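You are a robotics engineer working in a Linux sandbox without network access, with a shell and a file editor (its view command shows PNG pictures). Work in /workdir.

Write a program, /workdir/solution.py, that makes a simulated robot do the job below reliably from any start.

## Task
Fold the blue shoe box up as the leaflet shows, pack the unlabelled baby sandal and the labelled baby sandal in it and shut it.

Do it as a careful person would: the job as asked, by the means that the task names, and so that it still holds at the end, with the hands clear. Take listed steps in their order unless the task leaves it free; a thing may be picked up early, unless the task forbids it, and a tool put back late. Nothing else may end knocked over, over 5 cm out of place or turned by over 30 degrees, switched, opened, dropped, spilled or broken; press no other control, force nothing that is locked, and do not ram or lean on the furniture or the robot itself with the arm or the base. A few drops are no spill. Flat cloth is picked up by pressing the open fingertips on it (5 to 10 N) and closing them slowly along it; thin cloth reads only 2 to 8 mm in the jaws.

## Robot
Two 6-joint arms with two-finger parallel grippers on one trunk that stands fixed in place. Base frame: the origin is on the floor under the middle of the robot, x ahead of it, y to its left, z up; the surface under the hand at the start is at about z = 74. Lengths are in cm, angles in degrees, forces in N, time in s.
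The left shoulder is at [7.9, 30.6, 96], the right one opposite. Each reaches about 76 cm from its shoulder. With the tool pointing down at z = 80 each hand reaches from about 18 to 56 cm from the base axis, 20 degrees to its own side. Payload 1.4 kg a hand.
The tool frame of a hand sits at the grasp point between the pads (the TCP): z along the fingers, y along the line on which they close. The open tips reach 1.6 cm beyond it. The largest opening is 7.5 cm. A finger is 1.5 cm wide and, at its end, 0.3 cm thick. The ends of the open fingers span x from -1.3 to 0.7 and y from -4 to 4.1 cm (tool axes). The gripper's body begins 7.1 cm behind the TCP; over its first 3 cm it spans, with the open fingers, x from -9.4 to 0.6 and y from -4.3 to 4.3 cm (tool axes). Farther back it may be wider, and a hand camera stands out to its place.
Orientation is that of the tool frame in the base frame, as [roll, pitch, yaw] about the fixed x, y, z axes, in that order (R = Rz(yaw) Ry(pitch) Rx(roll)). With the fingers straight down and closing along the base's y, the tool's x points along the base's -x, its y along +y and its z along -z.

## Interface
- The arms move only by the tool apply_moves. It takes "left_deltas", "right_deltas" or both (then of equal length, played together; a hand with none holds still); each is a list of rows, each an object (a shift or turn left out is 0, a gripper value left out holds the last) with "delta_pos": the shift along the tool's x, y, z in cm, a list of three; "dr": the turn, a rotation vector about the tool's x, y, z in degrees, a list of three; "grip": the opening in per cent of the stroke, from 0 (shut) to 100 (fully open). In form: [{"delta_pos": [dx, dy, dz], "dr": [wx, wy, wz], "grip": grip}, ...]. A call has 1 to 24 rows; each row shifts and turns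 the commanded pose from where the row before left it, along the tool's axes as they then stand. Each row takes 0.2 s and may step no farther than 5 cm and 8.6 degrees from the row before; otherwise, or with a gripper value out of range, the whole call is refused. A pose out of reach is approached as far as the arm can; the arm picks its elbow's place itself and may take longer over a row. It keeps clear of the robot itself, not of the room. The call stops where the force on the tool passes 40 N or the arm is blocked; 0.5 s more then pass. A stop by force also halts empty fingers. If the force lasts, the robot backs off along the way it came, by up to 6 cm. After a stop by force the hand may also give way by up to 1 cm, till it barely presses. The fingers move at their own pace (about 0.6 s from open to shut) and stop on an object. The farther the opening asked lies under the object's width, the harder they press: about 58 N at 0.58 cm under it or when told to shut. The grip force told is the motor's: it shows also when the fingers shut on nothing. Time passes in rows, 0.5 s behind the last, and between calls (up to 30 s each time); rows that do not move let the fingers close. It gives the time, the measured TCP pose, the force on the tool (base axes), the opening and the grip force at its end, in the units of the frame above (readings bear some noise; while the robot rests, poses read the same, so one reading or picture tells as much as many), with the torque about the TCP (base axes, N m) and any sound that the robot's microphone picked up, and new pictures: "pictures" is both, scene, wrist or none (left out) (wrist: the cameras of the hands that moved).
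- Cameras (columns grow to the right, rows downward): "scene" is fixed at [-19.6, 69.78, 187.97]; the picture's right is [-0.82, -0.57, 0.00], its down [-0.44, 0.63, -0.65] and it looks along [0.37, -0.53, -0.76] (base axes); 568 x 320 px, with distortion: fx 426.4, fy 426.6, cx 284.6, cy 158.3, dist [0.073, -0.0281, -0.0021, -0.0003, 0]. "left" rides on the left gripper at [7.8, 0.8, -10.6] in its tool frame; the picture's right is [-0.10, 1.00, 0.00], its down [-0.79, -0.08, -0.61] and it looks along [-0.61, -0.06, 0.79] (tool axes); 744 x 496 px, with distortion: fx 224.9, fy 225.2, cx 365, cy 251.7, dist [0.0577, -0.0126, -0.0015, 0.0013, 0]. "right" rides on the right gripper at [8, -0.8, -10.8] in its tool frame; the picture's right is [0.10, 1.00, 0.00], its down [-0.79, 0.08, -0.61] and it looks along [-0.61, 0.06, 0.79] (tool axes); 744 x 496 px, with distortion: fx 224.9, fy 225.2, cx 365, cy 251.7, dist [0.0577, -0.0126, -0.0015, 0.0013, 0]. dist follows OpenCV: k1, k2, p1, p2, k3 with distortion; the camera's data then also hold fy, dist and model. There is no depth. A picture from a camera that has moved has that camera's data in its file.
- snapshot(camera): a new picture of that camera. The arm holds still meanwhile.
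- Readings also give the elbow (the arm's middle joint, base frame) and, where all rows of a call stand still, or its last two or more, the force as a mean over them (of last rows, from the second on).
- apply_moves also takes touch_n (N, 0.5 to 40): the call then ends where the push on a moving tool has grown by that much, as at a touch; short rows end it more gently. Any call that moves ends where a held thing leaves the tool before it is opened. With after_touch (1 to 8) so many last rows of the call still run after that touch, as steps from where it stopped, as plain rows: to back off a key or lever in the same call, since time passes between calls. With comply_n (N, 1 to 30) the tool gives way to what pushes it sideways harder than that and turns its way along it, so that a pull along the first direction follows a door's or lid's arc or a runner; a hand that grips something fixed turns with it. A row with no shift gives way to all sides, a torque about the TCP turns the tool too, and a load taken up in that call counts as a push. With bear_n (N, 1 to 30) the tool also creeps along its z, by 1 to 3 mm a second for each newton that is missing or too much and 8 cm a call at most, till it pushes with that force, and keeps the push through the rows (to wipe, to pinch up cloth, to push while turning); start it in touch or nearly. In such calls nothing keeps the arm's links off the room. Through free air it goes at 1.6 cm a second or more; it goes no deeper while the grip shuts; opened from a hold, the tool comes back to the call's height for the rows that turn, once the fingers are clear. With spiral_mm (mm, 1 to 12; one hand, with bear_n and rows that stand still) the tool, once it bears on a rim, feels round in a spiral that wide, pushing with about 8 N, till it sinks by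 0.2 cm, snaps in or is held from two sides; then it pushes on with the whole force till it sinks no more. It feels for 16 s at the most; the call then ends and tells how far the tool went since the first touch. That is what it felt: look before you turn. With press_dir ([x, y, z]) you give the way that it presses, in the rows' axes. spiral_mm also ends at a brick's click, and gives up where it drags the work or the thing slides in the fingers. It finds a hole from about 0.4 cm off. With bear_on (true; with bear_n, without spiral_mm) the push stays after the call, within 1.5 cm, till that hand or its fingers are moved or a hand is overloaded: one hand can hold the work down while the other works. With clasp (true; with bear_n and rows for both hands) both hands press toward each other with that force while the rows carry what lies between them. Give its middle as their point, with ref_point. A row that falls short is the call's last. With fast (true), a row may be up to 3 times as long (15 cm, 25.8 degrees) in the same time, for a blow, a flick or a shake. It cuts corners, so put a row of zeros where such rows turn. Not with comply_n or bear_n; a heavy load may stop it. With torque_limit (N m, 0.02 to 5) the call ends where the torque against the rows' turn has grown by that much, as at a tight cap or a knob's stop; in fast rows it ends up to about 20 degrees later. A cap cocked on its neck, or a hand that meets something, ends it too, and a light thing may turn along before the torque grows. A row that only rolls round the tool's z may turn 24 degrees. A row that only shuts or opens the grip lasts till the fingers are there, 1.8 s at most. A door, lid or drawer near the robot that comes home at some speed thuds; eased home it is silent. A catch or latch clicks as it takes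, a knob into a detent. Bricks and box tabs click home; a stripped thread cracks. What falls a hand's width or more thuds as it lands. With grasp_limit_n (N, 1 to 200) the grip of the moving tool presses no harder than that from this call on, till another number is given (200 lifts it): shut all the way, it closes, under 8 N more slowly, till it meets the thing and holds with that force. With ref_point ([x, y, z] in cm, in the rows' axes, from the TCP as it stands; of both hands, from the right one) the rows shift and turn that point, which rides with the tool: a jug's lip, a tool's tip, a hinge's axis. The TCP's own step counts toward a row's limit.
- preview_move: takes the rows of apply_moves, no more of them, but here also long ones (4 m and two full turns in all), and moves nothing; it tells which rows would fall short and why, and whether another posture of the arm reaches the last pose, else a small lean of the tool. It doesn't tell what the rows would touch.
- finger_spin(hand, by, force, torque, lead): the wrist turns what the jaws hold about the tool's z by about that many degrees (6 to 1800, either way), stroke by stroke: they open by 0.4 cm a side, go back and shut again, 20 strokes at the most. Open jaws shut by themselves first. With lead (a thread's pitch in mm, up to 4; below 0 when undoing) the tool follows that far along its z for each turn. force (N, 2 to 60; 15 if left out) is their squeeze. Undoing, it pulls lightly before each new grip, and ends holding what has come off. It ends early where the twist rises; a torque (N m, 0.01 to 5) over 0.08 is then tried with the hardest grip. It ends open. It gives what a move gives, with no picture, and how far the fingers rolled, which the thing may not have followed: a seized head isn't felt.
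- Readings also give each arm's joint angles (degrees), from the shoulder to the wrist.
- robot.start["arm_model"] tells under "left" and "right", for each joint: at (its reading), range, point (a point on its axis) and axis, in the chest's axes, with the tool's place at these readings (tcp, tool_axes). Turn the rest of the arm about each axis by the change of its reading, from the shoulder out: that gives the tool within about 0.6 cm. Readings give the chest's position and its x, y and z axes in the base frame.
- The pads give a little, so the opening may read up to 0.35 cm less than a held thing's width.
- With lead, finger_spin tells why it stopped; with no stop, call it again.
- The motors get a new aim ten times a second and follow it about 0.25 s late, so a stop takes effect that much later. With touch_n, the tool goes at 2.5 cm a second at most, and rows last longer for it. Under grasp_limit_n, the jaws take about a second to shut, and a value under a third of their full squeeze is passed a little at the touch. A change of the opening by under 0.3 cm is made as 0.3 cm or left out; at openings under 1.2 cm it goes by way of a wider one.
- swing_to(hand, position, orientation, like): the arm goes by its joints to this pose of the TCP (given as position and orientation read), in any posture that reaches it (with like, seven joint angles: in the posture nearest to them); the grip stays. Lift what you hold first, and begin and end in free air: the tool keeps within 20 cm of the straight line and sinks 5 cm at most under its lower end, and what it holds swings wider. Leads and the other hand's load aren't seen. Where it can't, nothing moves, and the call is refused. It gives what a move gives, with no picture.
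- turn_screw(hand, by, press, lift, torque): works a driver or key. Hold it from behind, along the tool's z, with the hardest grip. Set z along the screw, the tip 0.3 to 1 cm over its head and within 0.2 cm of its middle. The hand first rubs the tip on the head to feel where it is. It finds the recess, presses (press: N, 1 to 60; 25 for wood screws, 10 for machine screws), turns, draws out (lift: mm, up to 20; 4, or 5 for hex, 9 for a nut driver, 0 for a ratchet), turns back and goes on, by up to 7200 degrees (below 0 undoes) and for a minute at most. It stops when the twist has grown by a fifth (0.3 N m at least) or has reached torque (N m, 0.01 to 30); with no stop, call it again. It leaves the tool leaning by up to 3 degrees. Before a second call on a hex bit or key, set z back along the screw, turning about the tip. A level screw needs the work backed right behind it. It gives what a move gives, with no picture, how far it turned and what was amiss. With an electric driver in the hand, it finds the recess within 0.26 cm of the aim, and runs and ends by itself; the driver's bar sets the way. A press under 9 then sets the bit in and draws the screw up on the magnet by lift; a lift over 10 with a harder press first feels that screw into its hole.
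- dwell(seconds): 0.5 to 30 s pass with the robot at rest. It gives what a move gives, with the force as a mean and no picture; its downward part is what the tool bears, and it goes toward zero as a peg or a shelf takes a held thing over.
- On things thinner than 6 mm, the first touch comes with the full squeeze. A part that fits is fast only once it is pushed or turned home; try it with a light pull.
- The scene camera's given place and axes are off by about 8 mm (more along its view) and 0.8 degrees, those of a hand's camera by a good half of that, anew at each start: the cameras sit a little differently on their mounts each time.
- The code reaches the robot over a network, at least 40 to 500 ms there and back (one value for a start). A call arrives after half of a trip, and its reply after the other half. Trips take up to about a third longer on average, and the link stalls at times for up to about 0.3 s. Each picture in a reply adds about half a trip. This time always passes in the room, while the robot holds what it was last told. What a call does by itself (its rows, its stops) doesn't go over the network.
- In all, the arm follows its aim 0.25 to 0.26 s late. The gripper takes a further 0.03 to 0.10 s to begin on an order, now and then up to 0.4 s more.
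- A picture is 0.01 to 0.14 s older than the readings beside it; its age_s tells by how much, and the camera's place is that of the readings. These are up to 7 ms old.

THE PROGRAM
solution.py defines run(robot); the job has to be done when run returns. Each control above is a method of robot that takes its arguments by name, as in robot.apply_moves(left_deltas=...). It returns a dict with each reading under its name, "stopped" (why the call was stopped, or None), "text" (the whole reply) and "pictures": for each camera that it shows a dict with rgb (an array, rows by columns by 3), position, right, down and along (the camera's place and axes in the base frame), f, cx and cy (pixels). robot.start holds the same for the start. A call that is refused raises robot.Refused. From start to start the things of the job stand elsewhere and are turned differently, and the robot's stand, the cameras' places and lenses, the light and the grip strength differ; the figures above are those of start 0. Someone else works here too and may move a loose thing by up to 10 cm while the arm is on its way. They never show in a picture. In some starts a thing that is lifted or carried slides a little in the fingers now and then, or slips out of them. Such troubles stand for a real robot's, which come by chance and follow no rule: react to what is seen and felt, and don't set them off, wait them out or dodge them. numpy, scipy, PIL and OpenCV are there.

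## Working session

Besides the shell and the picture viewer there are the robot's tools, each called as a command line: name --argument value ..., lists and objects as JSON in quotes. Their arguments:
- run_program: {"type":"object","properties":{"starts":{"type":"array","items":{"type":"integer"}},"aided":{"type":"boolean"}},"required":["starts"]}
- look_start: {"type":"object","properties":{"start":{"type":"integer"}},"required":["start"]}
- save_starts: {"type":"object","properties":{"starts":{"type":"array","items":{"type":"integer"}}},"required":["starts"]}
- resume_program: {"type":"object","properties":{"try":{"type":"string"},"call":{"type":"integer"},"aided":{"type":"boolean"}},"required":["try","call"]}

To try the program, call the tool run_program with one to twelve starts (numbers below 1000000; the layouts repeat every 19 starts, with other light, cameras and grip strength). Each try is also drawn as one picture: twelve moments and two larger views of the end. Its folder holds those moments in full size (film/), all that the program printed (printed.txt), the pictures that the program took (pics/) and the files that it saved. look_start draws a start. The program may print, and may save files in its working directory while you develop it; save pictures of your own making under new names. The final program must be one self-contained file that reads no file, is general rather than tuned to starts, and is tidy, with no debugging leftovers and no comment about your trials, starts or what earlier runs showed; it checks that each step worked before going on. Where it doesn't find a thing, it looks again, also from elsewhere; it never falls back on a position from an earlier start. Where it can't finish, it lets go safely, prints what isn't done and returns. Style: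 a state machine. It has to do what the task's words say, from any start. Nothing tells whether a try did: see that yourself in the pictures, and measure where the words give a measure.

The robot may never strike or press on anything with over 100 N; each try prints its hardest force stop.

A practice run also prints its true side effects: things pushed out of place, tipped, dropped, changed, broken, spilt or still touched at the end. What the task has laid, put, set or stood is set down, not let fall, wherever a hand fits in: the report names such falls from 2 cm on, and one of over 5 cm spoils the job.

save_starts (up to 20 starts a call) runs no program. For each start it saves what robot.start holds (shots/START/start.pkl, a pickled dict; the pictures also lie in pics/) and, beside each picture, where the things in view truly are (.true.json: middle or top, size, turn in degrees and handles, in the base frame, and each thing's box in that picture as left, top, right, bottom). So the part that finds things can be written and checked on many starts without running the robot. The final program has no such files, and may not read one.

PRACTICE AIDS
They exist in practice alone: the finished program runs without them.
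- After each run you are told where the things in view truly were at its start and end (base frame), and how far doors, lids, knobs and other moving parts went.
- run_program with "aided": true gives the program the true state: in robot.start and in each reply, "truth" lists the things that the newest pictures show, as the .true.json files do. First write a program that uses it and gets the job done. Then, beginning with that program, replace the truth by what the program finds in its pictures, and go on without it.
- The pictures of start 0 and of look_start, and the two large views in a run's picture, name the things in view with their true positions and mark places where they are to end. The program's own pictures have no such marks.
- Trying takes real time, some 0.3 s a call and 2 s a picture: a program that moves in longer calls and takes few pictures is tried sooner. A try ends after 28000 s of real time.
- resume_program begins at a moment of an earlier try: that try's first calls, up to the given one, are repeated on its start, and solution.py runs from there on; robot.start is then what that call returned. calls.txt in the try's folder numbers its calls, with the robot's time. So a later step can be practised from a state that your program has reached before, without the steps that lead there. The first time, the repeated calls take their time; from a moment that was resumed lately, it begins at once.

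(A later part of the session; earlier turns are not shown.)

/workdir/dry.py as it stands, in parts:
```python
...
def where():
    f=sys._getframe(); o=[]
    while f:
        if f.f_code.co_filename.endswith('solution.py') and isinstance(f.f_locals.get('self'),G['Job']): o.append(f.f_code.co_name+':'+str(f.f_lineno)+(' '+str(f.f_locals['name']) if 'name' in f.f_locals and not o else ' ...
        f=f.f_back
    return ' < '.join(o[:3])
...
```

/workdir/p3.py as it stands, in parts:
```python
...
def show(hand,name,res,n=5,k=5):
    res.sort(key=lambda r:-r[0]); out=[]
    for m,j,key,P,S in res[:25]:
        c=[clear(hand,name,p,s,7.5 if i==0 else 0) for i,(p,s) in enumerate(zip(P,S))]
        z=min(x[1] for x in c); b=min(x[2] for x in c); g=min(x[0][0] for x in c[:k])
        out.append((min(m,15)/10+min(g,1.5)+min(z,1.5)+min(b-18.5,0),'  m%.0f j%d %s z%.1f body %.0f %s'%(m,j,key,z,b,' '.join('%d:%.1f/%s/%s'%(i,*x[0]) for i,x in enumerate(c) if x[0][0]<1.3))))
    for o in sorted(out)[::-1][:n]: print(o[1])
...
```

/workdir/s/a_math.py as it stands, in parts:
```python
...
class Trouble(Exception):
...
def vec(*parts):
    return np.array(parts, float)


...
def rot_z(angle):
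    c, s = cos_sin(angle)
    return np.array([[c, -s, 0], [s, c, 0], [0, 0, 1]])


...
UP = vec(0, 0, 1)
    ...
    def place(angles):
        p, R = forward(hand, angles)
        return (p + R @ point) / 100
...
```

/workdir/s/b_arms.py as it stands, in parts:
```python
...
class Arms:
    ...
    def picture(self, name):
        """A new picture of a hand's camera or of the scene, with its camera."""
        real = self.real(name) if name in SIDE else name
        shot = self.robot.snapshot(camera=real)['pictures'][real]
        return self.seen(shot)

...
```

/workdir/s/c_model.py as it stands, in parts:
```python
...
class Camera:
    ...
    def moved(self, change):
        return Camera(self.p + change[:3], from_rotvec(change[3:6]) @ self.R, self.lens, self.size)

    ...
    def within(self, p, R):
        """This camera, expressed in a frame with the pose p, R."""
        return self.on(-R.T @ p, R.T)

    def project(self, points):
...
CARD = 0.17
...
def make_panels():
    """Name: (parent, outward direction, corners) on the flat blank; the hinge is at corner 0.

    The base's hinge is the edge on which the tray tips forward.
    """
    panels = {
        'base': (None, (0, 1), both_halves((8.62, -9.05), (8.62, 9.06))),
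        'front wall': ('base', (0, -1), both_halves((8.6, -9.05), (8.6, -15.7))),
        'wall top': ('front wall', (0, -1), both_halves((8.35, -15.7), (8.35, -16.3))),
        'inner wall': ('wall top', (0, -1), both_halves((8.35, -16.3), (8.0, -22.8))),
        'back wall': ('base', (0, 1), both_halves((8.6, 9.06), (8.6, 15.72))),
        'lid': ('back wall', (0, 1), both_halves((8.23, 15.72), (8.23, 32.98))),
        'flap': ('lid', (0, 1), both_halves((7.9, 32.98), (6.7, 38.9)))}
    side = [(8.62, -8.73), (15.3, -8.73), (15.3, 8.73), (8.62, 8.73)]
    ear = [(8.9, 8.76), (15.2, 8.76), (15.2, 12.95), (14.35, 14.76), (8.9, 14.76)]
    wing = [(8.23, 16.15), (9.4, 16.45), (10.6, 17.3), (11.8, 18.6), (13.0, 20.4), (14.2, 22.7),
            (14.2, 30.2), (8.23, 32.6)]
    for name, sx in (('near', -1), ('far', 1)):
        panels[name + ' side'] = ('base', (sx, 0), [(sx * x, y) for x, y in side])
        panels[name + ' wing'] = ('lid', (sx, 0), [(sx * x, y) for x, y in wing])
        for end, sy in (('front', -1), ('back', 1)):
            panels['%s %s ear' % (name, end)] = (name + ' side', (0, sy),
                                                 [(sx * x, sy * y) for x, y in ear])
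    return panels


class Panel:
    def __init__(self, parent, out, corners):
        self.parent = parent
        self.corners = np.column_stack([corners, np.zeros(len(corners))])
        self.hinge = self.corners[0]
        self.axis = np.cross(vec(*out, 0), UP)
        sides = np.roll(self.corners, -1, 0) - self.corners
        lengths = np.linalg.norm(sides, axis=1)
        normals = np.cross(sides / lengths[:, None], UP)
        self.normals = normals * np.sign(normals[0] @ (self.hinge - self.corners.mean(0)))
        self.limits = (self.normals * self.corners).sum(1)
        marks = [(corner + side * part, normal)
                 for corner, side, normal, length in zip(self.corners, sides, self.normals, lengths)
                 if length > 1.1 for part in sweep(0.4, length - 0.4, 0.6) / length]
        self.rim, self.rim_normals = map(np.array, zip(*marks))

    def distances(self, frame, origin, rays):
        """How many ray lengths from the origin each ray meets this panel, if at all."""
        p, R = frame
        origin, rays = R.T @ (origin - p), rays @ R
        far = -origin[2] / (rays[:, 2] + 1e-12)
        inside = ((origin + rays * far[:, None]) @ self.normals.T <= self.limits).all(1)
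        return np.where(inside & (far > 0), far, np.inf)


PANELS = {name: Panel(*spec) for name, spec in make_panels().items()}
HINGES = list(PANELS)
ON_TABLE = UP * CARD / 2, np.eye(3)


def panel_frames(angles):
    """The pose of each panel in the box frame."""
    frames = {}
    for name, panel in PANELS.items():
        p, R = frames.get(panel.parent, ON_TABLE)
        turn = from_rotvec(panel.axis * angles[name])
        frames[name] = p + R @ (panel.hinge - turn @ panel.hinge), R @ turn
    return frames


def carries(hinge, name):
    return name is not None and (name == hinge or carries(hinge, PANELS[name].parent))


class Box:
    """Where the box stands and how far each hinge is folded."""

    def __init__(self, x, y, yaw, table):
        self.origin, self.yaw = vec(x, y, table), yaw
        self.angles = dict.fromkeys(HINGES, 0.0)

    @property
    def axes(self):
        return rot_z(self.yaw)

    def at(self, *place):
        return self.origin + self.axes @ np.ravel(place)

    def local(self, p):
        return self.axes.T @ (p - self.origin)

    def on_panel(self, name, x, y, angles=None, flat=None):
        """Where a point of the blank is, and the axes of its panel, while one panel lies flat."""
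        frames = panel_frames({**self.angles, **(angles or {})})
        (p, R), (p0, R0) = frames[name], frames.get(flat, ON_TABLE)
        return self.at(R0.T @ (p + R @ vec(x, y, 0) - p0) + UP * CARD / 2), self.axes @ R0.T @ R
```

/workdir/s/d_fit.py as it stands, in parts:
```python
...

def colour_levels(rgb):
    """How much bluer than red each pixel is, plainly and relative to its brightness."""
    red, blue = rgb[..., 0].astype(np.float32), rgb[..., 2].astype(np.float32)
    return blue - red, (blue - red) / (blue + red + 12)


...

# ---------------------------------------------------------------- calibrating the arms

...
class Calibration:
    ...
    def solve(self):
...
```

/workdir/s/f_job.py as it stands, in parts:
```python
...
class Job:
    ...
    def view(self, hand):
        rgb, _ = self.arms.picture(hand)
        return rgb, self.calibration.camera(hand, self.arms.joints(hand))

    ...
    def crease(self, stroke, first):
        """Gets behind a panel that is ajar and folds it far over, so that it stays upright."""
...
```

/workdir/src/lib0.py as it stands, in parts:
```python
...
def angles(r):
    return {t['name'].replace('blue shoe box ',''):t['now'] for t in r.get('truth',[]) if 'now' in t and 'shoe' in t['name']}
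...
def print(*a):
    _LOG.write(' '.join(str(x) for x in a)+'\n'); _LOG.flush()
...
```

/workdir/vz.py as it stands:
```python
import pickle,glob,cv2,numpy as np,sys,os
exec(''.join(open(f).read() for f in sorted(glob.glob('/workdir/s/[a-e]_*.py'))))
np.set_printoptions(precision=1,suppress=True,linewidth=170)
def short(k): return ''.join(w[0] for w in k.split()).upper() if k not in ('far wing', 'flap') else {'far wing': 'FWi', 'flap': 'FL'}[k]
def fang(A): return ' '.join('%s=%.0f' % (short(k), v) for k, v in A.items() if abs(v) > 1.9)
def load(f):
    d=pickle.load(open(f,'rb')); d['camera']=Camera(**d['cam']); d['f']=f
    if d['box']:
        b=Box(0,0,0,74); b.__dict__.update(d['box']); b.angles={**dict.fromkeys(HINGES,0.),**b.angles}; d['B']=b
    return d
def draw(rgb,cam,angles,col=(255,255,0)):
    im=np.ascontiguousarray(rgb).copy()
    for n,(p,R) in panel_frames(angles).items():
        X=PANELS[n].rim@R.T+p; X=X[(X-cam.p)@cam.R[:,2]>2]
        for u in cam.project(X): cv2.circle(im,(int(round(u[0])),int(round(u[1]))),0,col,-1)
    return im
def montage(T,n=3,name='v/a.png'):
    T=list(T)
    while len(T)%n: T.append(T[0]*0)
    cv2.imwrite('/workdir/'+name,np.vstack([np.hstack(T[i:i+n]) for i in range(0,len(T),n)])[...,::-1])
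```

View /workdir/v/a.png

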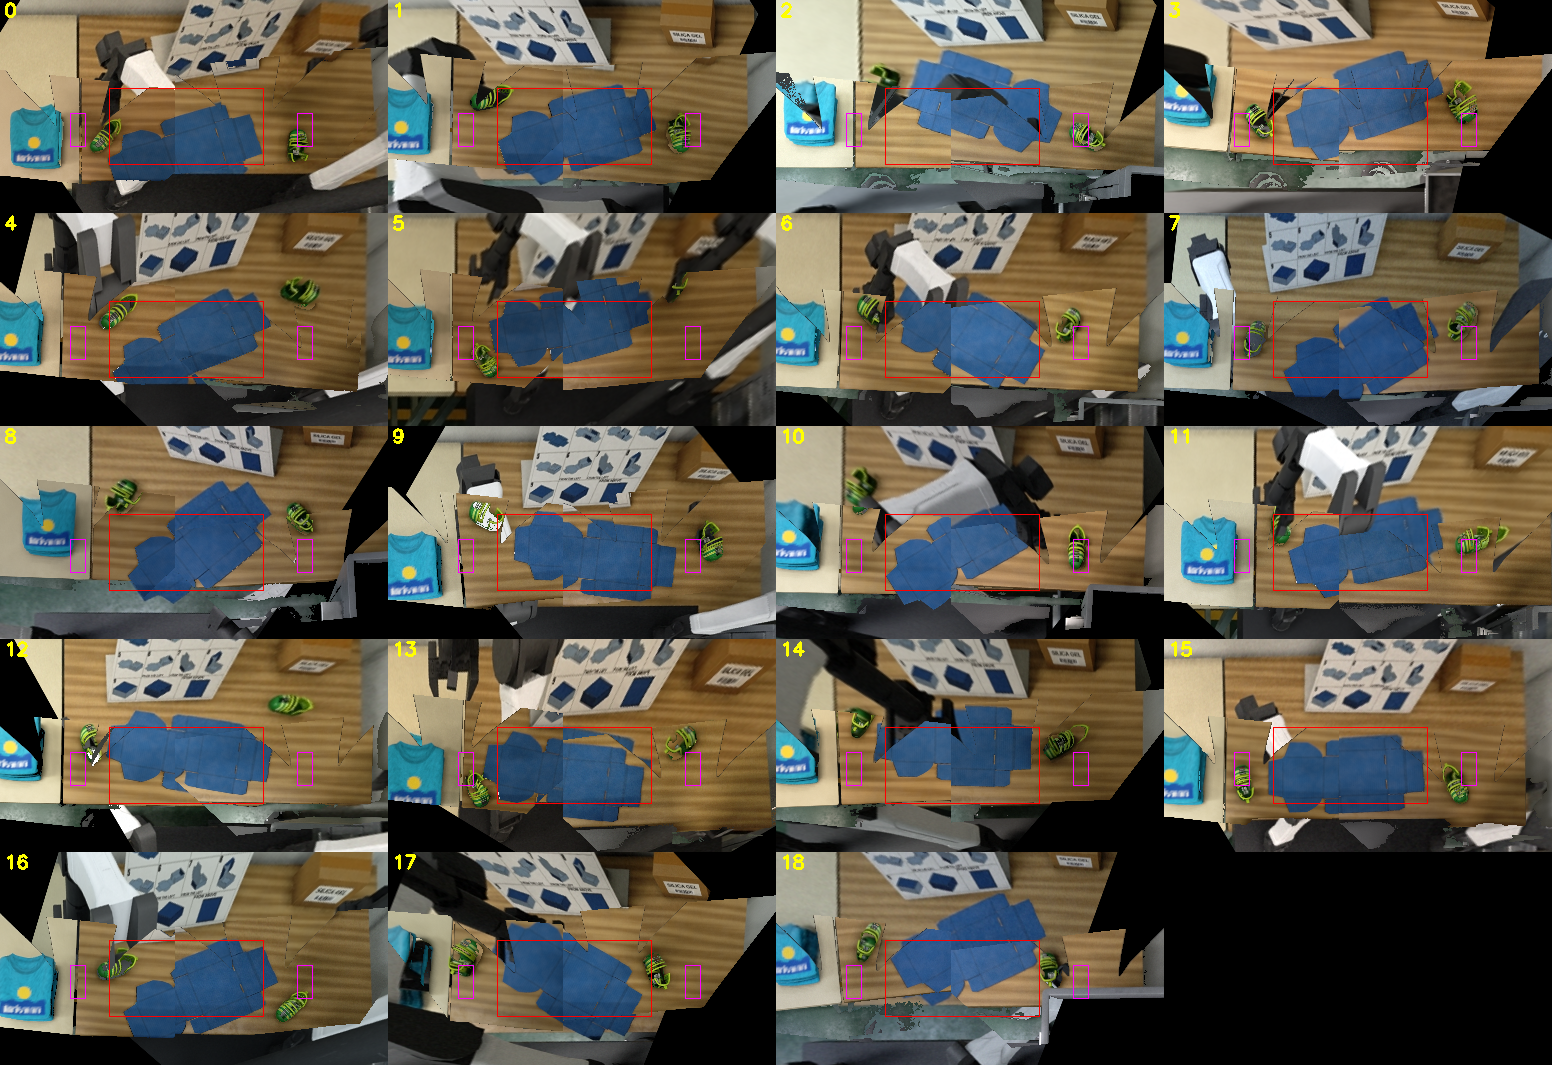

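```bash
cd /workdir && cp -r s s_058 && python3 - <<'E'
s=open('s/c_model.py').read()
s=s.replace("""PANELS = {name: Panel(*spec) for name, spec in make_panels().items()}
HINGES = list(PANELS)
""","""PANELS = {name: Panel(*spec) for name, spec in make_panels().items()}
HINGES = list(PANELS)
""")
s=s.replace("""    def distances(self, frame, origin, rays):""","""        spots = np.mgrid[-15:16:2, -22:39:2, 0:1].reshape(3, -1).T
        self.spots = spots[self.covers(spots)]

    def covers(self, points):
        return (points @ self.normals.T <= self.limits).all(1)

    def distances(self, frame, origin, rays):""").replace("zip(*marks))\n\n        spots","zip(*marks))\n        spots")
s=s.replace("""        inside = ((origin + rays * far[:, None]) @ self.normals.T <= self.limits).all(1)
        return np.where(inside & (far > 0), far, np.inf)
""","""        return np.where(self.covers(origin + rays * far[:, None]) & (far > 0), far, np.inf)
""")
s=s.replace("""def panel_frames(angles):""","""def cut_rim(name):
    \"\"\"Which points of a panel's rim lie on a cut edge, not on a crease.\"\"\"
    panel = PANELS[name]
    joined = [other for key, other in PANELS.items() if key == panel.parent or other.parent == name]
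    return ~np.any([other.covers(panel.rim + 0.1 * panel.rim_normals) for other in joined], 0)


CUT_RIMS = {name: cut_rim(name) for name in PANELS}


def panel_frames(angles):""")
s=s.replace("""class Box:
""","""def card_spots(angles):
    \"\"\"Points spread over all the card, in the box frame.\"\"\"
    return np.vstack([p + PANELS[name].spots @ R.T for name, (p, R) in panel_frames(angles).items()])


class Box:
""")
open('s/c_model.py','w').write(s)

s=open('s/d_fit.py').read()
a=s.index('def colour_levels'); b=s.index('# ---------------------------------------------------------------- calibrating')
new='''class View:
    """A picture with its camera and what its colours show."""

    def __init__(self, rgb, camera):
        self.rgb, self.camera = rgb, camera
        red, green, blue = np.moveaxis(rgb.astype(np.float32), 2, 0)
        self.plain = blue - red
        self.ratio = self.plain / (blue + red + 12)
        self.green = (green > 1.04 * red + 2) & (green > 1.3 * blue + 3)
        self.table = (self.ratio < -0.1) & (red > 30) & ~self.green
        self.card = (self.ratio > 0.25) & (green < 0.78 * blue + 3)
        pale = (red > 90) & ~self.green & ~self.card
        self.votes = (self.card - np.maximum(self.table, 0.4 * pale)).astype(np.float32)

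    def at(self, image, points):
        """The image's values where it shows these points, 0 where it does not."""
        values = sample(image.astype(np.float32), self.camera.project(points))
        return np.nan_to_num(values) * ((points - self.camera.p) @ self.camera.R[:, 2] > 3)


def sample(image, pixels):
    pixels = pixels.astype(np.float32)
    return cv2.remap(image, pixels[..., 0], pixels[..., 1], cv2.INTER_LINEAR,
                     borderMode=cv2.BORDER_CONSTANT, borderValue=np.nan)


def nearest_card(frames, origin, rays):
    return np.min([PANELS[name].distances(frame, origin, rays)
                   for name, frame in frames.items()], 0)


def rim_points(camera, name, frame):
    """A panel's rim, the way across it in the picture and whether a raised cut face shows."""
    (p, R), panel = frame, PANELS[name]
    points, outs = p + panel.rim @ R.T, panel.rim_normals @ R.T
    rays = points - camera.p
    across = np.cross(rays, np.cross(outs, R[:, 2]))
    across *= (np.sign((across * outs).sum(1)) / (np.linalg.norm(across, axis=1) + 1e-9))[:, None]
    faces = (rays * outs).sum(1) < -0.3 * np.linalg.norm(rays, axis=1)
    return points, across, faces & CUT_RIMS[name] & (points[:, 2] > 1), np.full(len(rays), name)


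def image_normals(camera, points, across):
    along = camera.project(points + 0.01 * np.cross(across, points - camera.p) / 20)
    pixels = camera.project(points)
    normals = (along - pixels)[:, ::-1] * vec(1, -1)
    normals /= np.linalg.norm(normals, axis=1, keepdims=True) + 1e-12
    sense = np.sign(((camera.project(points + 0.01 * across) - pixels) * normals).sum(1))
    return pixels, normals * sense[:, None]


def visible_edges(camera, frames):
    """Points on the outline, and on cut edges before other card: which are which, and whose."""
    rims = [rim_points(camera, name, frame) for name, frame in frames.items()]
    points, across, cut, owners = (np.concatenate(part) for part in zip(*rims))
    rays = points - camera.p
    beside = rays + across * 0.02 * np.linalg.norm(rays, axis=1, keepdims=True)
    outline = np.isinf(nearest_card(frames, camera.p, beside))
    cut &= nearest_card(frames, camera.p, rays) > 0.97
    keep = (outline | cut) & (rays @ camera.R[:, 2] > 3)
    points = points + across * (outline * CARD / 2)[:, None]
    return points[keep], across[keep], outline[keep], owners[keep]


def find_edges(view, pixels, normals, outline, reach):
    """How far along each normal the blue ends or a cut edge crosses it, and whether it does."""
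    steps, gap = np.arange(-reach - 4, reach + 4.01, 0.5), 6
    scan = pixels[:, None] + steps[:, None] * normals[:, None]
    along = normals[:, None, ::-1] * vec(1, -1)
    plain, ratio = (sum(sample(level, scan + side * along) for side in (-1.5, 0, 1.5)) / 3
                    for level in (view.plain, view.ratio))
    inner, outer = slice(0, -2 * gap), slice(2 * gap, None)
    drop = plain[:, gap - 2:-gap - 2] - plain[:, gap + 2:2 - gap]
    drop *= (ratio[:, inner] > 0.25) & (ratio[:, outer] < -0.02) & (plain[:, outer] < -8)
    flanks = np.minimum(ratio[:, inner], ratio[:, outer])
    dip = (flanks - ratio[:, gap:-gap]) * (flanks > 0.2) * 50
    strength = np.nan_to_num(np.where(outline[:, None], drop, dip))
    strength *= np.exp(-0.5 * (steps[gap:-gap] / (0.8 * reach)) ** 2)
    best, rows = strength.argmax(1), np.arange(len(drop))
    window = plain[rows[:, None], best[:, None] + np.arange(2 * gap + 1)]
    share = np.clip((window - window[:, -1:]) / (window[:, :1] - window[:, -1:] + 1e-6), 0, 1)
    offsets = steps[best] + 0.5 * np.where(outline, share.sum(1) - 0.5, gap)
    return offsets, (strength[rows, best] > 8) & np.isfinite(offsets)


class Fit:
    """Camera pose and hinge angles that lay the box's edges on a picture.

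    The camera is in the box frame; `spread` is the covariance of its shift and turn, and
    `slack` tells how far each hinge may be from its given angle.
    """

    def __init__(self, view, camera, angles, spread, slack, reaches):
        prior = np.diag([0] * 6 + [slack.get(name, 0.3) ** -2 for name in HINGES])
        prior[:6, :6] = np.linalg.inv(spread)
        self.change, self.count, self.error, self.score = np.zeros(len(prior)), 0, np.inf, -np.inf
        for reach in (*reaches, None):
            self.camera = camera.moved(self.change)
            self.angles = {name: angles[name] + more for name, more in zip(HINGES, self.change[6:])}
            if reach:
                self.refine(view, prior, reach)

    def refine(self, view, prior, reach):
        camera, frames = self.camera, panel_frames(self.angles)
        points, across, outline, owners = visible_edges(camera, frames)
        if not len(points):
            return
        pixels, normals = image_normals(camera, points, across)
        offsets, found = find_edges(view, pixels, normals, outline, reach)
        inside, outside = sample(view.votes, pixels + normals * vec(-4, 4)[:, None, None])
        self.count = found.sum()
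        self.wrong = (~found & np.where(outline, (inside < -0.3) | (outside > 0.5),
                                        inside * outside > 0.5)).sum()
        if self.count < 10:
            return
        points, pixels, normals = points[found], pixels[found], normals[found]
        offsets, owners = offsets[found], owners[found]
        slope = np.column_stack([((camera.project(points + 1e-3 * e) - pixels) * normals).sum(1)
                                 for e in np.eye(3)]) / 1e-3
        columns = [-slope, -np.radians(np.cross(points - camera.p, slope))]
        for name in HINGES:
            (p, R), panel = frames[name], PANELS[name]
            motion = np.radians(np.cross(R @ panel.axis, points - p - R @ panel.hinge))
            columns.append((motion * slope).sum(1)
                           * np.isin(owners, [n for n in PANELS if carries(name, n)]))
        jacobian, scale, step = np.column_stack(columns), max(reach / 5, 0.6), 0 * self.change
        for _ in range(4):
            misses = jacobian @ step - offsets
            weights = 1 / (scale ** 2 + misses ** 2)
            self.sureness = jacobian.T @ (jacobian * weights[:, None]) + prior
            step = step - np.linalg.solve(self.sureness, jacobian.T @ (weights * misses)
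                                          + prior @ (self.change + step))
        self.change = self.change + step
        squares = np.minimum((jacobian @ step - offsets) ** 2, 4)
        self.error = np.sqrt(squares.mean())
        self.score = (1 - squares / 4).sum() - self.wrong - self.change @ prior @ self.change / 2


def best_places(views, angles, table, xs, ys, yaws):
    """For each yaw, the votes for the best of these places of the box, and that place."""
    spots, results = card_spots(angles), []
    origins = np.stack(np.meshgrid(xs, ys, [table]), -1).reshape(-1, 1, 3)
    for yaw in yaws:
        points = origins + spots @ rot_z(yaw).T
        votes = sum(view.at(view.votes, points) for view in views).mean(1)
        results.append((votes.max(), (*origins[votes.argmax(), 0, :2], yaw)))
    return sorted(results, reverse=True)


'''
open('s/d_fit.py','w').write(s[:a]+new+s[b:])
E
cat > t7.py <<'E'
exec(open('/workdir/vz.py').read())
import time
def look(v,box,angles,slack,reaches=(20,14,8,5,3,3)):
    before=v.camera.within(box.origin,box.axes); swing = np.r_[np.radians(np.cross(UP, before.p)), UP] * 4
    spread = np.diag(vec(1.5, 1.5, 0.3, 0.5, 0.5, 0.1) ** 2) + np.outer(swing, swing)
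    return Fit(v,before,angles,spread,{**{n:3 for n in HINGES if angles[n]},**slack},reaches)
T=[]
for f in sorted(glob.glob('runs/04[56]*/view*.pkl')+glob.glob('runs/053*/view*.pkl')):
    d=load(f)
    if not d['hinges']: continue
    h=d['hinges'][0]; v=View(d['rgb'],d['camera']); A={**d['B'].angles}; t0=time.time()
    A={k:(round(a/5)*5 if abs(a)>3 else 0) for k,a in A.items()}
    R=range(5,60,6) if h=='back wall' else range(0,125,15)
    F=sorted([look(v,d['B'],{**A,h:a},{h:8}) for a in R],key=lambda f:-f.score); b=F[0]
    other=[x for x in F if abs(x.angles[h]-b.angles[h])>12][:1]
    print(f[5:8],f[-7:-4],short(h),'true %.0f est %.0f'%(d['angles'][h],b.angles[h]),'n',b.count,'wrong',b.wrong,'e %.2f s %.0f'%(b.error,b.score),[(round(x.angles[h]),round(x.score)) for x in other],'sd %.1f'%np.sqrt(np.linalg.inv(b.sureness)[6+HINGES.index(h),6+HINGES.index(h)]),'|',fang({k:b.angles[k]-d['angles'][k] for k in d['angles']}),'%.1fs'%(time.time()-t0))
E
python3 t7.py
```

```text
045 009 NS true 10 est 7 n 171 wrong 1 e 0.33 s 157 [(76, -3)] sd 0.9 | NS=-4 0.5s
045 010 NS true 80 est 81 n 270 wrong 2 e 0.56 s 240 [(97, 152)] sd 0.2 |  0.4s
045 011 NS true 86 est 86 n 247 wrong 3 e 0.51 s 220 [(105, 149)] sd 0.2 | NFE=3 0.4s
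045 013 NS true 86 est 94 n 166 wrong 34 e 0.81 s 91 [(129, 71)] sd 0.3 | NFE=7 NS=8 NBE=2 0.4s
045 015 FS true 9 est 7 n 174 wrong 0 e 0.41 s 159 [(68, 59)] sd 1.0 | NS=5 0.5s
045 016 FS true 83 est 81 n 222 wrong 7 e 0.62 s 185 [(109, 76)] sd 0.4 | NS=4 NBE=-2 FS=-2 0.5s
045 018 NFE true -9 est -2 n 159 wrong 4 e 1.12 s 94 [(95, 88)] sd 0.3 | NFE=7 FS=2 0.4s
045 019 NFE true 78 est 112 n 236 wrong 73 e 1.08 s 66 [(126, 37)] sd 2.3 | NFE=34 FFE=7 NS=-11 NBE=9 FBE=3 FS=12 0.5s
045 020 FFE true -9 est -9 n 232 wrong 11 e 0.65 s 186 [(66, 136)] sd 0.3 | NS=3 FBE=-6 0.5s
045 021 FFE true 76 est 76 n 166 wrong 7 e 0.72 s 136 [(92, 133)] sd 0.4 |  0.4s
045 022 FBE true -10 est -10 n 160 wrong 4 e 0.66 s 131 [(13, 90)] sd 0.3 | NS=2 NBE=2 0.4s
045 023 FBE true 81 est 81 n 144 wrong 1 e 0.70 s 123 [(120, 108)] sd 0.3 |  0.4s
045 024 NBE true -9 est -2 n 186 wrong 3 e 0.84 s 142 [(75, 131)] sd 0.3 | NBE=7 0.5s
045 025 NBE true 79 est 79 n 234 wrong 79 e 1.33 s 15 [(-5, 5)] sd 0.5 | NFE=10 FFE=-11 NS=-9 FBE=2 FS=13 0.5s
045 028 FW true -0 est 2 n 187 wrong 3 e 0.88 s 140 [(14, 96)] sd 0.9 | WT=-2 NS=3 0.5s
046 009 NS true 10 est 7 n 174 wrong 1 e 0.35 s 159 [(77, 3)] sd 0.9 | NS=-3 0.4s
046 010 NS true 86 est 86 n 256 wrong 3 e 0.58 s 225 [(103, 150)] sd 0.2 |  0.5s
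046 012 NS true 86 est 95 n 180 wrong 30 e 0.84 s 111 [(123, 76)] sd 0.4 | NFE=5 NS=9 NBE=2 0.4s
046 014 FS true 8 est 6 n 168 wrong 20 e 0.39 s 135 [(67, 35)] sd 1.0 | NFE=2 FS=-3 0.4s
046 015 FS true 88 est 88 n 238 wrong 24 e 0.46 s 195 [(105, 123)] sd 0.3 |  0.4s
046 017 NFE true -6 est -2 n 164 wrong 4 e 0.97 s 113 [(100, 105)] sd 0.4 | NFE=5 0.5s
046 018 NFE true 87 est 90 n 184 wrong 90 e 0.95 s 33 [(45, 21)] sd 0.8 | NFE=4 FFE=3 NS=-10 NBE=-2 FBE=6 FS=12 0.5s
046 019 FFE true -13 est -12 n 222 wrong 48 e 0.66 s 140 [(3, 118)] sd 0.2 | NS=4 FBE=-3 0.5s
046 020 FFE true 82 est 92 n 163 wrong 6 e 0.78 s 129 [(120, 121)] sd 0.4 | FFE=9 0.5s
046 021 FBE true -13 est -13 n 154 wrong 18 e 0.64 s 112 [(13, 73)] sd 0.3 | FFE=-2 NS=2 NBE=2 0.5s
046 022 FBE true 88 est 87 n 146 wrong 4 e 0.57 s 127 [(120, 115)] sd 0.3 |  0.5s
046 023 NBE true -6 est -2 n 188 wrong 5 e 0.81 s 143 [(29, 131)] sd 0.3 | FFE=-2 NBE=4 0.5s
046 024 NBE true 87 est 88 n 333 wrong 24 e 0.66 s 260 [(-1, 258)] sd 0.4 | FS=3 0.5s
046 027 FW true -0 est 0 n 184 wrong 4 e 0.89 s 137 [(15, 94)] sd 0.9 | NS=3 FBE=2 0.5s
053 029 BW true 29 est 28 n 185 wrong 31 e 0.79 s 117 [(45, -98)] sd 0.3 |  0.6s
053 030 FWi true 1 est 86 n 228 wrong 123 e 0.64 s 73 [(105, 72)] sd 0.9 | NFE=-3 WT=-4 FWi=85 FW=3 NS=2 BW=7 NBE=-2 FBE=2 0.6s
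053 031 FWi true 86 est 118 n 405 wrong 40 e 0.76 s 298 [(89, 292)] sd 7.8 | NFE=-3 WT=-3 FWi=32 FW=3 NS=3 0.6s
053 032 NW true 1 est 89 n 358 wrong 60 e 0.65 s 241 [(109, 236)] sd 0.5 | NW=88 NFE=-2 WT=-4 FW=3 NS=2 NBE=-4 FBE=-2 FS=4 0.6s
053 033 NW true 86 est 88 n 445 wrong 19 e 0.77 s 357 [(118, 321)] sd 0.2 | NFE=-2 WT=-3 FBE=6 0.4s
053 034 FL true -0 est -0 n 157 wrong 61 e 0.65 s 69 [(51, 60)] sd 0.4 | FBE=2 0.4s
053 035 FL true 67 est 68 n 307 wrong 21 e 0.57 s 258 [(0, 189)] sd 0.3 |  0.6s
```

```bash
cd /workdir && cat >> vz.py <<'E'
def look(v,box,angles,slack,reaches=(20,14,8,5,3,3)):
    before=v.camera.within(box.origin,box.axes); swing = np.r_[np.radians(np.cross(UP, before.p)), UP] * 4
    spread = np.diag(vec(1.5, 1.5, 0.3, 0.5, 0.5, 0.1) ** 2) + np.outer(swing, swing)
    return Fit(v,before,angles,spread,{**{n:3 for n in HINGES if angles[n]},**slack},reaches)
def get(r,k): return load(glob.glob(f'/workdir/runs/{r}*/view{k:03d}.pkl')[0])
def drawfit(v,cam,angles):
    im=np.ascontiguousarray(v.rgb).copy(); P,X,o,_=visible_edges(cam,panel_frames(angles)); u,n=image_normals(cam,P,X); off,fd=find_edges(v,u,n,o,3)
    for a,b,c in zip(u,o,fd): cv2.circle(im,(int(round(a[0])),int(round(a[1]))),1,((0,255,0) if b else (0,255,255)) if c else ((255,0,0) if b else (255,0,255)),-1)
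    return im
E
python3 - <<'E'
exec(open('/workdir/vz.py').read())
T=[]
for r,k in (('045',19),('045',25),('046',18),('053',30),('053',32),('045',18)):
    d=get(r,k); v=View(d['rgb'],d['camera']); A={**d['B'].angles,**d['angles']}; f=look(v,d['B'],A,{}); print(f.score,f.change[:6],fang({k:f.angles[k]-A[k] for k in A}),d['true'],d['B'].origin,d['B'].yaw)
    im=drawfit(v,f.camera,f.angles)[:400,60:680]; T.append(im)
montage(T)
E
```

```text
-61.9505666559557 [-0.9  0.  -0.4  1.1 -1.8  0.8] FW=-4 IW=7 NS=-10 NFE=3 NBE=7 FS=9 FWi=-10 FFE=4 FBE=6 [ 39.9 -12.4   2.    0. ] [ 40.7 -11.5  73.9] -0.7349499377674378
22.082061388802543 [-0.9  0.5 -0.4 -0.7 -2.5 -1.4] IW=3 NS=-10 NW=5 NFE=8 NBE=-4 FS=9 FWi=-2 FFE=-11 [ 37.8 -12.7  -2.    0. ] [ 38.9 -13.1  73.9] -0.6942872217099794
32.25908944934065 [-1.2  0.5  0.5 -0.7 -0.7 -1. ] WT=4 IW=4 NS=-10 NW=-9 NBE=-2 FS=10 FWi=-11 FFE=4 FBE=6 [ 39.8 -12.5   1.    0. ] [ 40.7 -12.5  73.9] 0.32097181058745594
219.2679834798819 [ 2.1  0.6  0.6 -1.2  0.3 -1.6] B=-4 WT=-5 L=2 NFE=-2 NBE=-4 [ 41.1 -17.4  24.   17. ] [ 41.5 -17.   73.9] 22.0
222.73592489384097 [ 1.9  0.1 -0.6  1.4  0.4 -1.5] FW=2 WT=-4 FL=4 NS=2 NW=10 NFE=-3 NBE=-4 FS=3 FBE=-3 [ 41.3 -17.3  23.   17. ] [ 41.4 -16.7  73.9] 23.44288724228959
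97.93035894309293 [-1.9 -1.2  0.5  0.9 -1.1  1.9] NFE=-2 FS=2 [ 39.9 -12.5   2.    0. ] [ 38.9 -12.2  73.9] 1.1647719677413302
```

View /workdir/v/a.png

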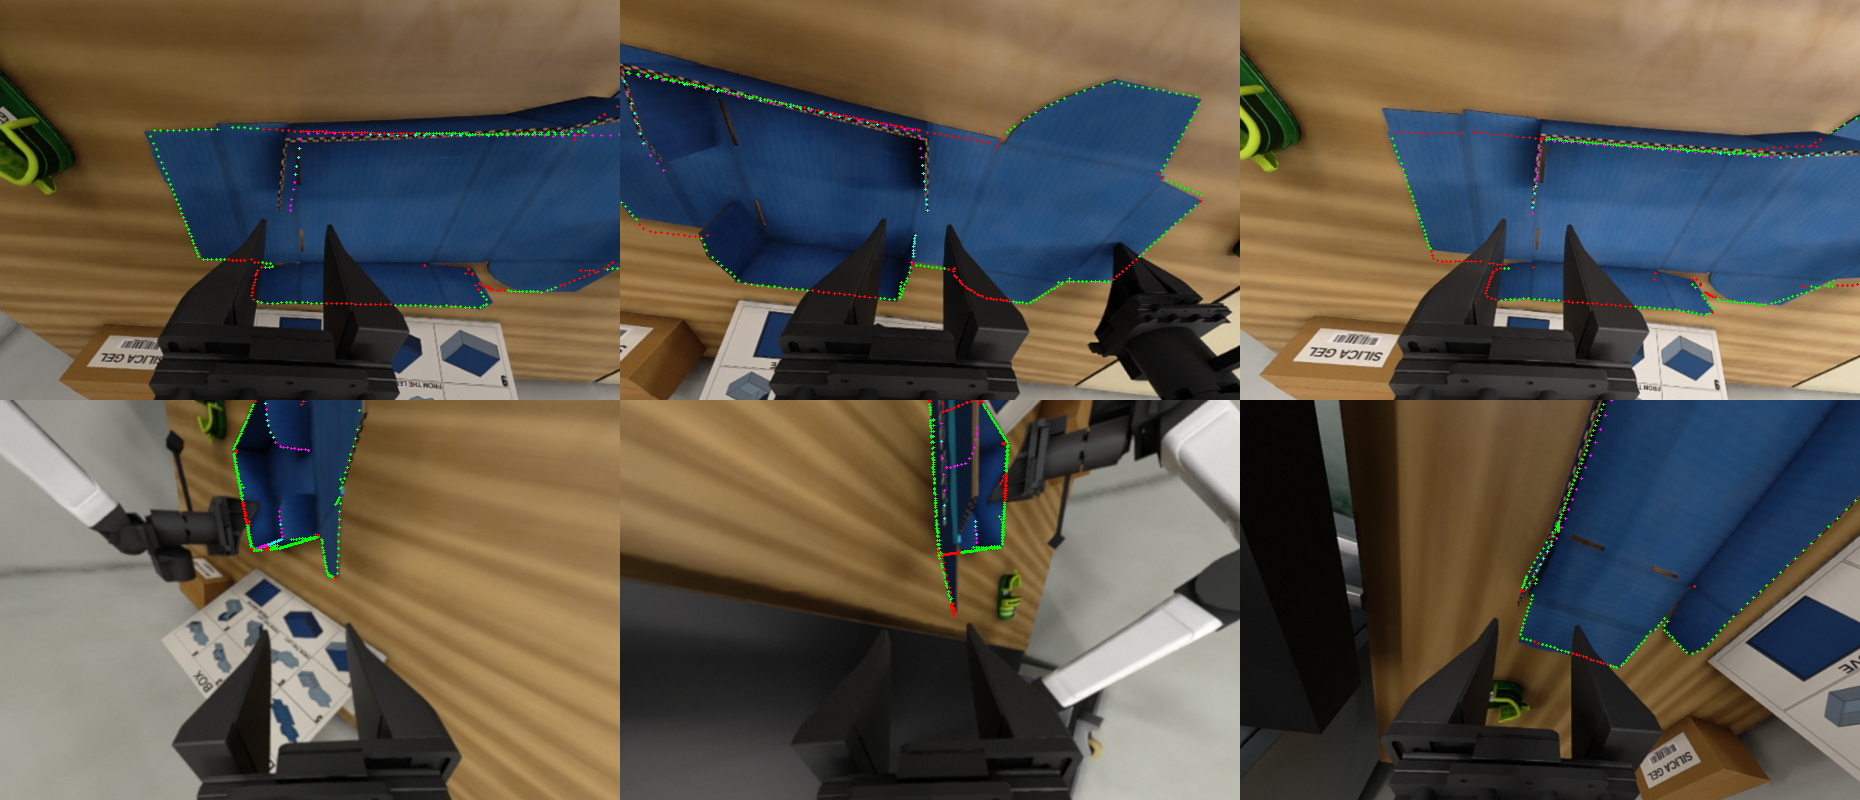

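```bash
cd /workdir && python3 - <<'E'
s=open('s/d_fit.py').read()
s=s.replace("""        self.card = (self.ratio > 0.25) & (green < 0.78 * blue + 3)
        pale = (red > 90) & ~self.green & ~self.card
        self.votes = (self.card - np.maximum(self.table, 0.4 * pale)).astype(np.float32)
""","""        self.filled = cv2.morphologyEx(cv2.GaussianBlur(self.ratio, (0, 0), 0.8), cv2.MORPH_CLOSE,
                                       cv2.getStructuringElement(cv2.MORPH_ELLIPSE, (9, 9)))
        self.stripes = cv2.GaussianBlur((self.filled - self.ratio) * (self.filled > 0.2), (0, 0), 1.3)
        card = (self.filled > 0.25) & ((green < 0.78 * blue + 3) | (self.ratio < 0.25))
        self.votes = np.select([card, self.green, self.table, red > 90], np.float32([1, 0, -1, -0.4]))
""")
a=s.index("    along = normals[:, None, ::-1]"); b=s.index("    strength *= np.exp")
s=s[:a]+"""    plain, filled, stripes = (sample(level, scan) for level in (view.plain, view.filled, view.stripes))
    inner, outer = slice(0, -2 * gap), slice(2 * gap, None)
    drop = plain[:, gap - 2:-gap - 2] - plain[:, gap + 2:2 - gap]
    drop *= (filled[:, inner] > 0.25) & (filled[:, outer] < -0.02) & (plain[:, outer] < -8)
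    strength = np.nan_to_num(np.where(outline[:, None], drop, 80 * stripes[:, gap:-gap]))
"""+s[b:]
open('s/d_fit.py','w').write(s)
E
python3 t7.py
```

```text
045 009 NS true 10 est 8 n 144 wrong 11 e 0.22 s 122 [(22, 85)] sd 1.0 | NS=-3 0.3s
045 010 NS true 80 est 81 n 262 wrong 1 e 0.60 s 231 [(100, 142)] sd 0.2 |  0.4s
045 011 NS true 86 est 86 n 237 wrong 2 e 0.54 s 211 [(105, 134)] sd 0.3 | NFE=3 0.4s
045 013 NS true 86 est 94 n 171 wrong 34 e 0.80 s 99 [(128, 69)] sd 0.4 | NFE=8 NS=8 NBE=2 0.3s
045 015 FS true 9 est 7 n 161 wrong 10 e 0.34 s 139 [(67, 58)] sd 1.1 | NS=4 NBE=2 0.3s
045 016 FS true 83 est 82 n 236 wrong 14 e 0.44 s 203 [(107, 127)] sd 0.2 | NFE=-4 FFE=3 NS=-2 0.3s
045 018 NFE true -9 est 4 n 100 wrong 20 e 0.76 s 57 [(24, 50)] sd 0.5 | NFE=14 0.3s
045 019 NFE true 78 est 78 n 283 wrong 16 e 0.65 s 225 [(-2, 220)] sd 0.5 | FFE=3 FBE=-3 FS=4 0.4s
045 020 FFE true -9 est -8 n 209 wrong 30 e 0.61 s 149 [(29, 113)] sd 0.3 | NS=3 FBE=-6 0.3s
045 021 FFE true 76 est 76 n 162 wrong 11 e 0.73 s 127 [(92, 124)] sd 0.3 |  0.3s
045 022 FBE true -10 est -9 n 148 wrong 10 e 0.69 s 112 [(6, 86)] sd 0.4 | NS=2 NBE=2 0.3s
045 023 FBE true 81 est 82 n 146 wrong 0 e 0.68 s 125 [(120, 108)] sd 0.3 |  0.4s
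045 024 NBE true -9 est -2 n 168 wrong 1 e 0.79 s 132 [(15, 127)] sd 0.4 | NBE=7 0.4s
045 025 NBE true 79 est 81 n 332 wrong 12 e 0.62 s 275 [(0, 270)] sd 0.4 | NBE=2 FS=3 0.4s
045 028 FW true -0 est 1 n 190 wrong 3 e 0.89 s 144 [(14, 101)] sd 0.9 | NS=3 0.3s
046 009 NS true 10 est 8 n 150 wrong 9 e 0.28 s 129 [(75, -29)] sd 1.0 | NS=-3 0.4s
046 010 NS true 86 est 86 n 248 wrong 3 e 0.56 s 218 [(101, 143)] sd 0.2 |  0.3s
046 012 NS true 86 est 95 n 178 wrong 34 e 0.83 s 106 [(125, 78)] sd 0.4 | NFE=5 NS=9 NBE=2 0.3s
046 014 FS true 8 est 6 n 158 wrong 25 e 0.35 s 121 [(63, 32)] sd 1.0 | NFE=3 FS=-2 0.3s
046 015 FS true 88 est 87 n 241 wrong 23 e 0.43 s 201 [(107, 124)] sd 0.2 |  0.3s
046 017 NFE true -6 est 1 n 103 wrong 13 e 0.95 s 60 [(98, 53)] sd 0.4 | NFE=8 FFE=-4 0.3s
046 018 NFE true 87 est 85 n 289 wrong 22 e 0.63 s 228 [(-2, 223)] sd 0.5 | FFE=2 FBE=-2 FS=3 0.4s
046 019 FFE true -13 est -12 n 215 wrong 41 e 0.68 s 140 [(2, 119)] sd 0.3 | NS=3 FBE=-5 0.3s
046 020 FFE true 82 est 92 n 157 wrong 9 e 0.79 s 122 [(120, 112)] sd 0.4 | FFE=9 0.3s
046 021 FBE true -13 est -13 n 147 wrong 22 e 0.63 s 101 [(10, 74)] sd 0.3 | FFE=-2 NS=2 NBE=2 0.3s
046 022 FBE true 88 est 87 n 148 wrong 1 e 0.54 s 133 [(120, 117)] sd 0.2 |  0.3s
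046 023 NBE true -6 est -2 n 169 wrong 5 e 0.79 s 129 [(15, 124)] sd 0.4 | FFE=-2 NBE=4 0.3s
046 024 NBE true 87 est 88 n 348 wrong 10 e 0.63 s 291 [(-1, 283)] sd 0.4 | FS=2 0.3s
046 027 FW true -0 est 1 n 189 wrong 4 e 0.89 s 141 [(15, 90)] sd 0.9 | WT=-2 NS=3 FBE=2 0.3s
053 029 BW true 29 est 28 n 180 wrong 33 e 0.81 s 110 [(45, -101)] sd 0.3 |  0.4s
053 030 FWi true 1 est 105 n 230 wrong 127 e 0.68 s 68 [(68, 61)] sd 8.0 | NFE=-3 WT=-5 FWi=104 FW=3 NS=2 BW=7 NBE=-3 0.3s
053 031 FWi true 86 est 103 n 411 wrong 33 e 0.76 s 310 [(118, 306)] sd 0.7 | NFE=-3 WT=-3 FWi=17 FW=3 NS=3 0.3s
053 032 NW true 1 est 88 n 360 wrong 78 e 0.56 s 241 [(10, 239)] sd 0.5 | NW=87 NFE=-2 WT=-4 FW=3 NS=2 NBE=-3 FBE=-4 FS=3 0.4s
053 033 NW true 86 est 88 n 424 wrong 25 e 0.74 s 338 [(109, 301)] sd 0.2 | WT=-3 FWi=-3 0.4s
053 034 FL true -0 est -1 n 147 wrong 63 e 0.67 s 56 [(107, 39)] sd 0.4 |  0.4s
053 035 FL true 67 est 68 n 310 wrong 17 e 0.55 s 266 [(16, 199)] sd 0.3 | NBE=-2 0.4s
```

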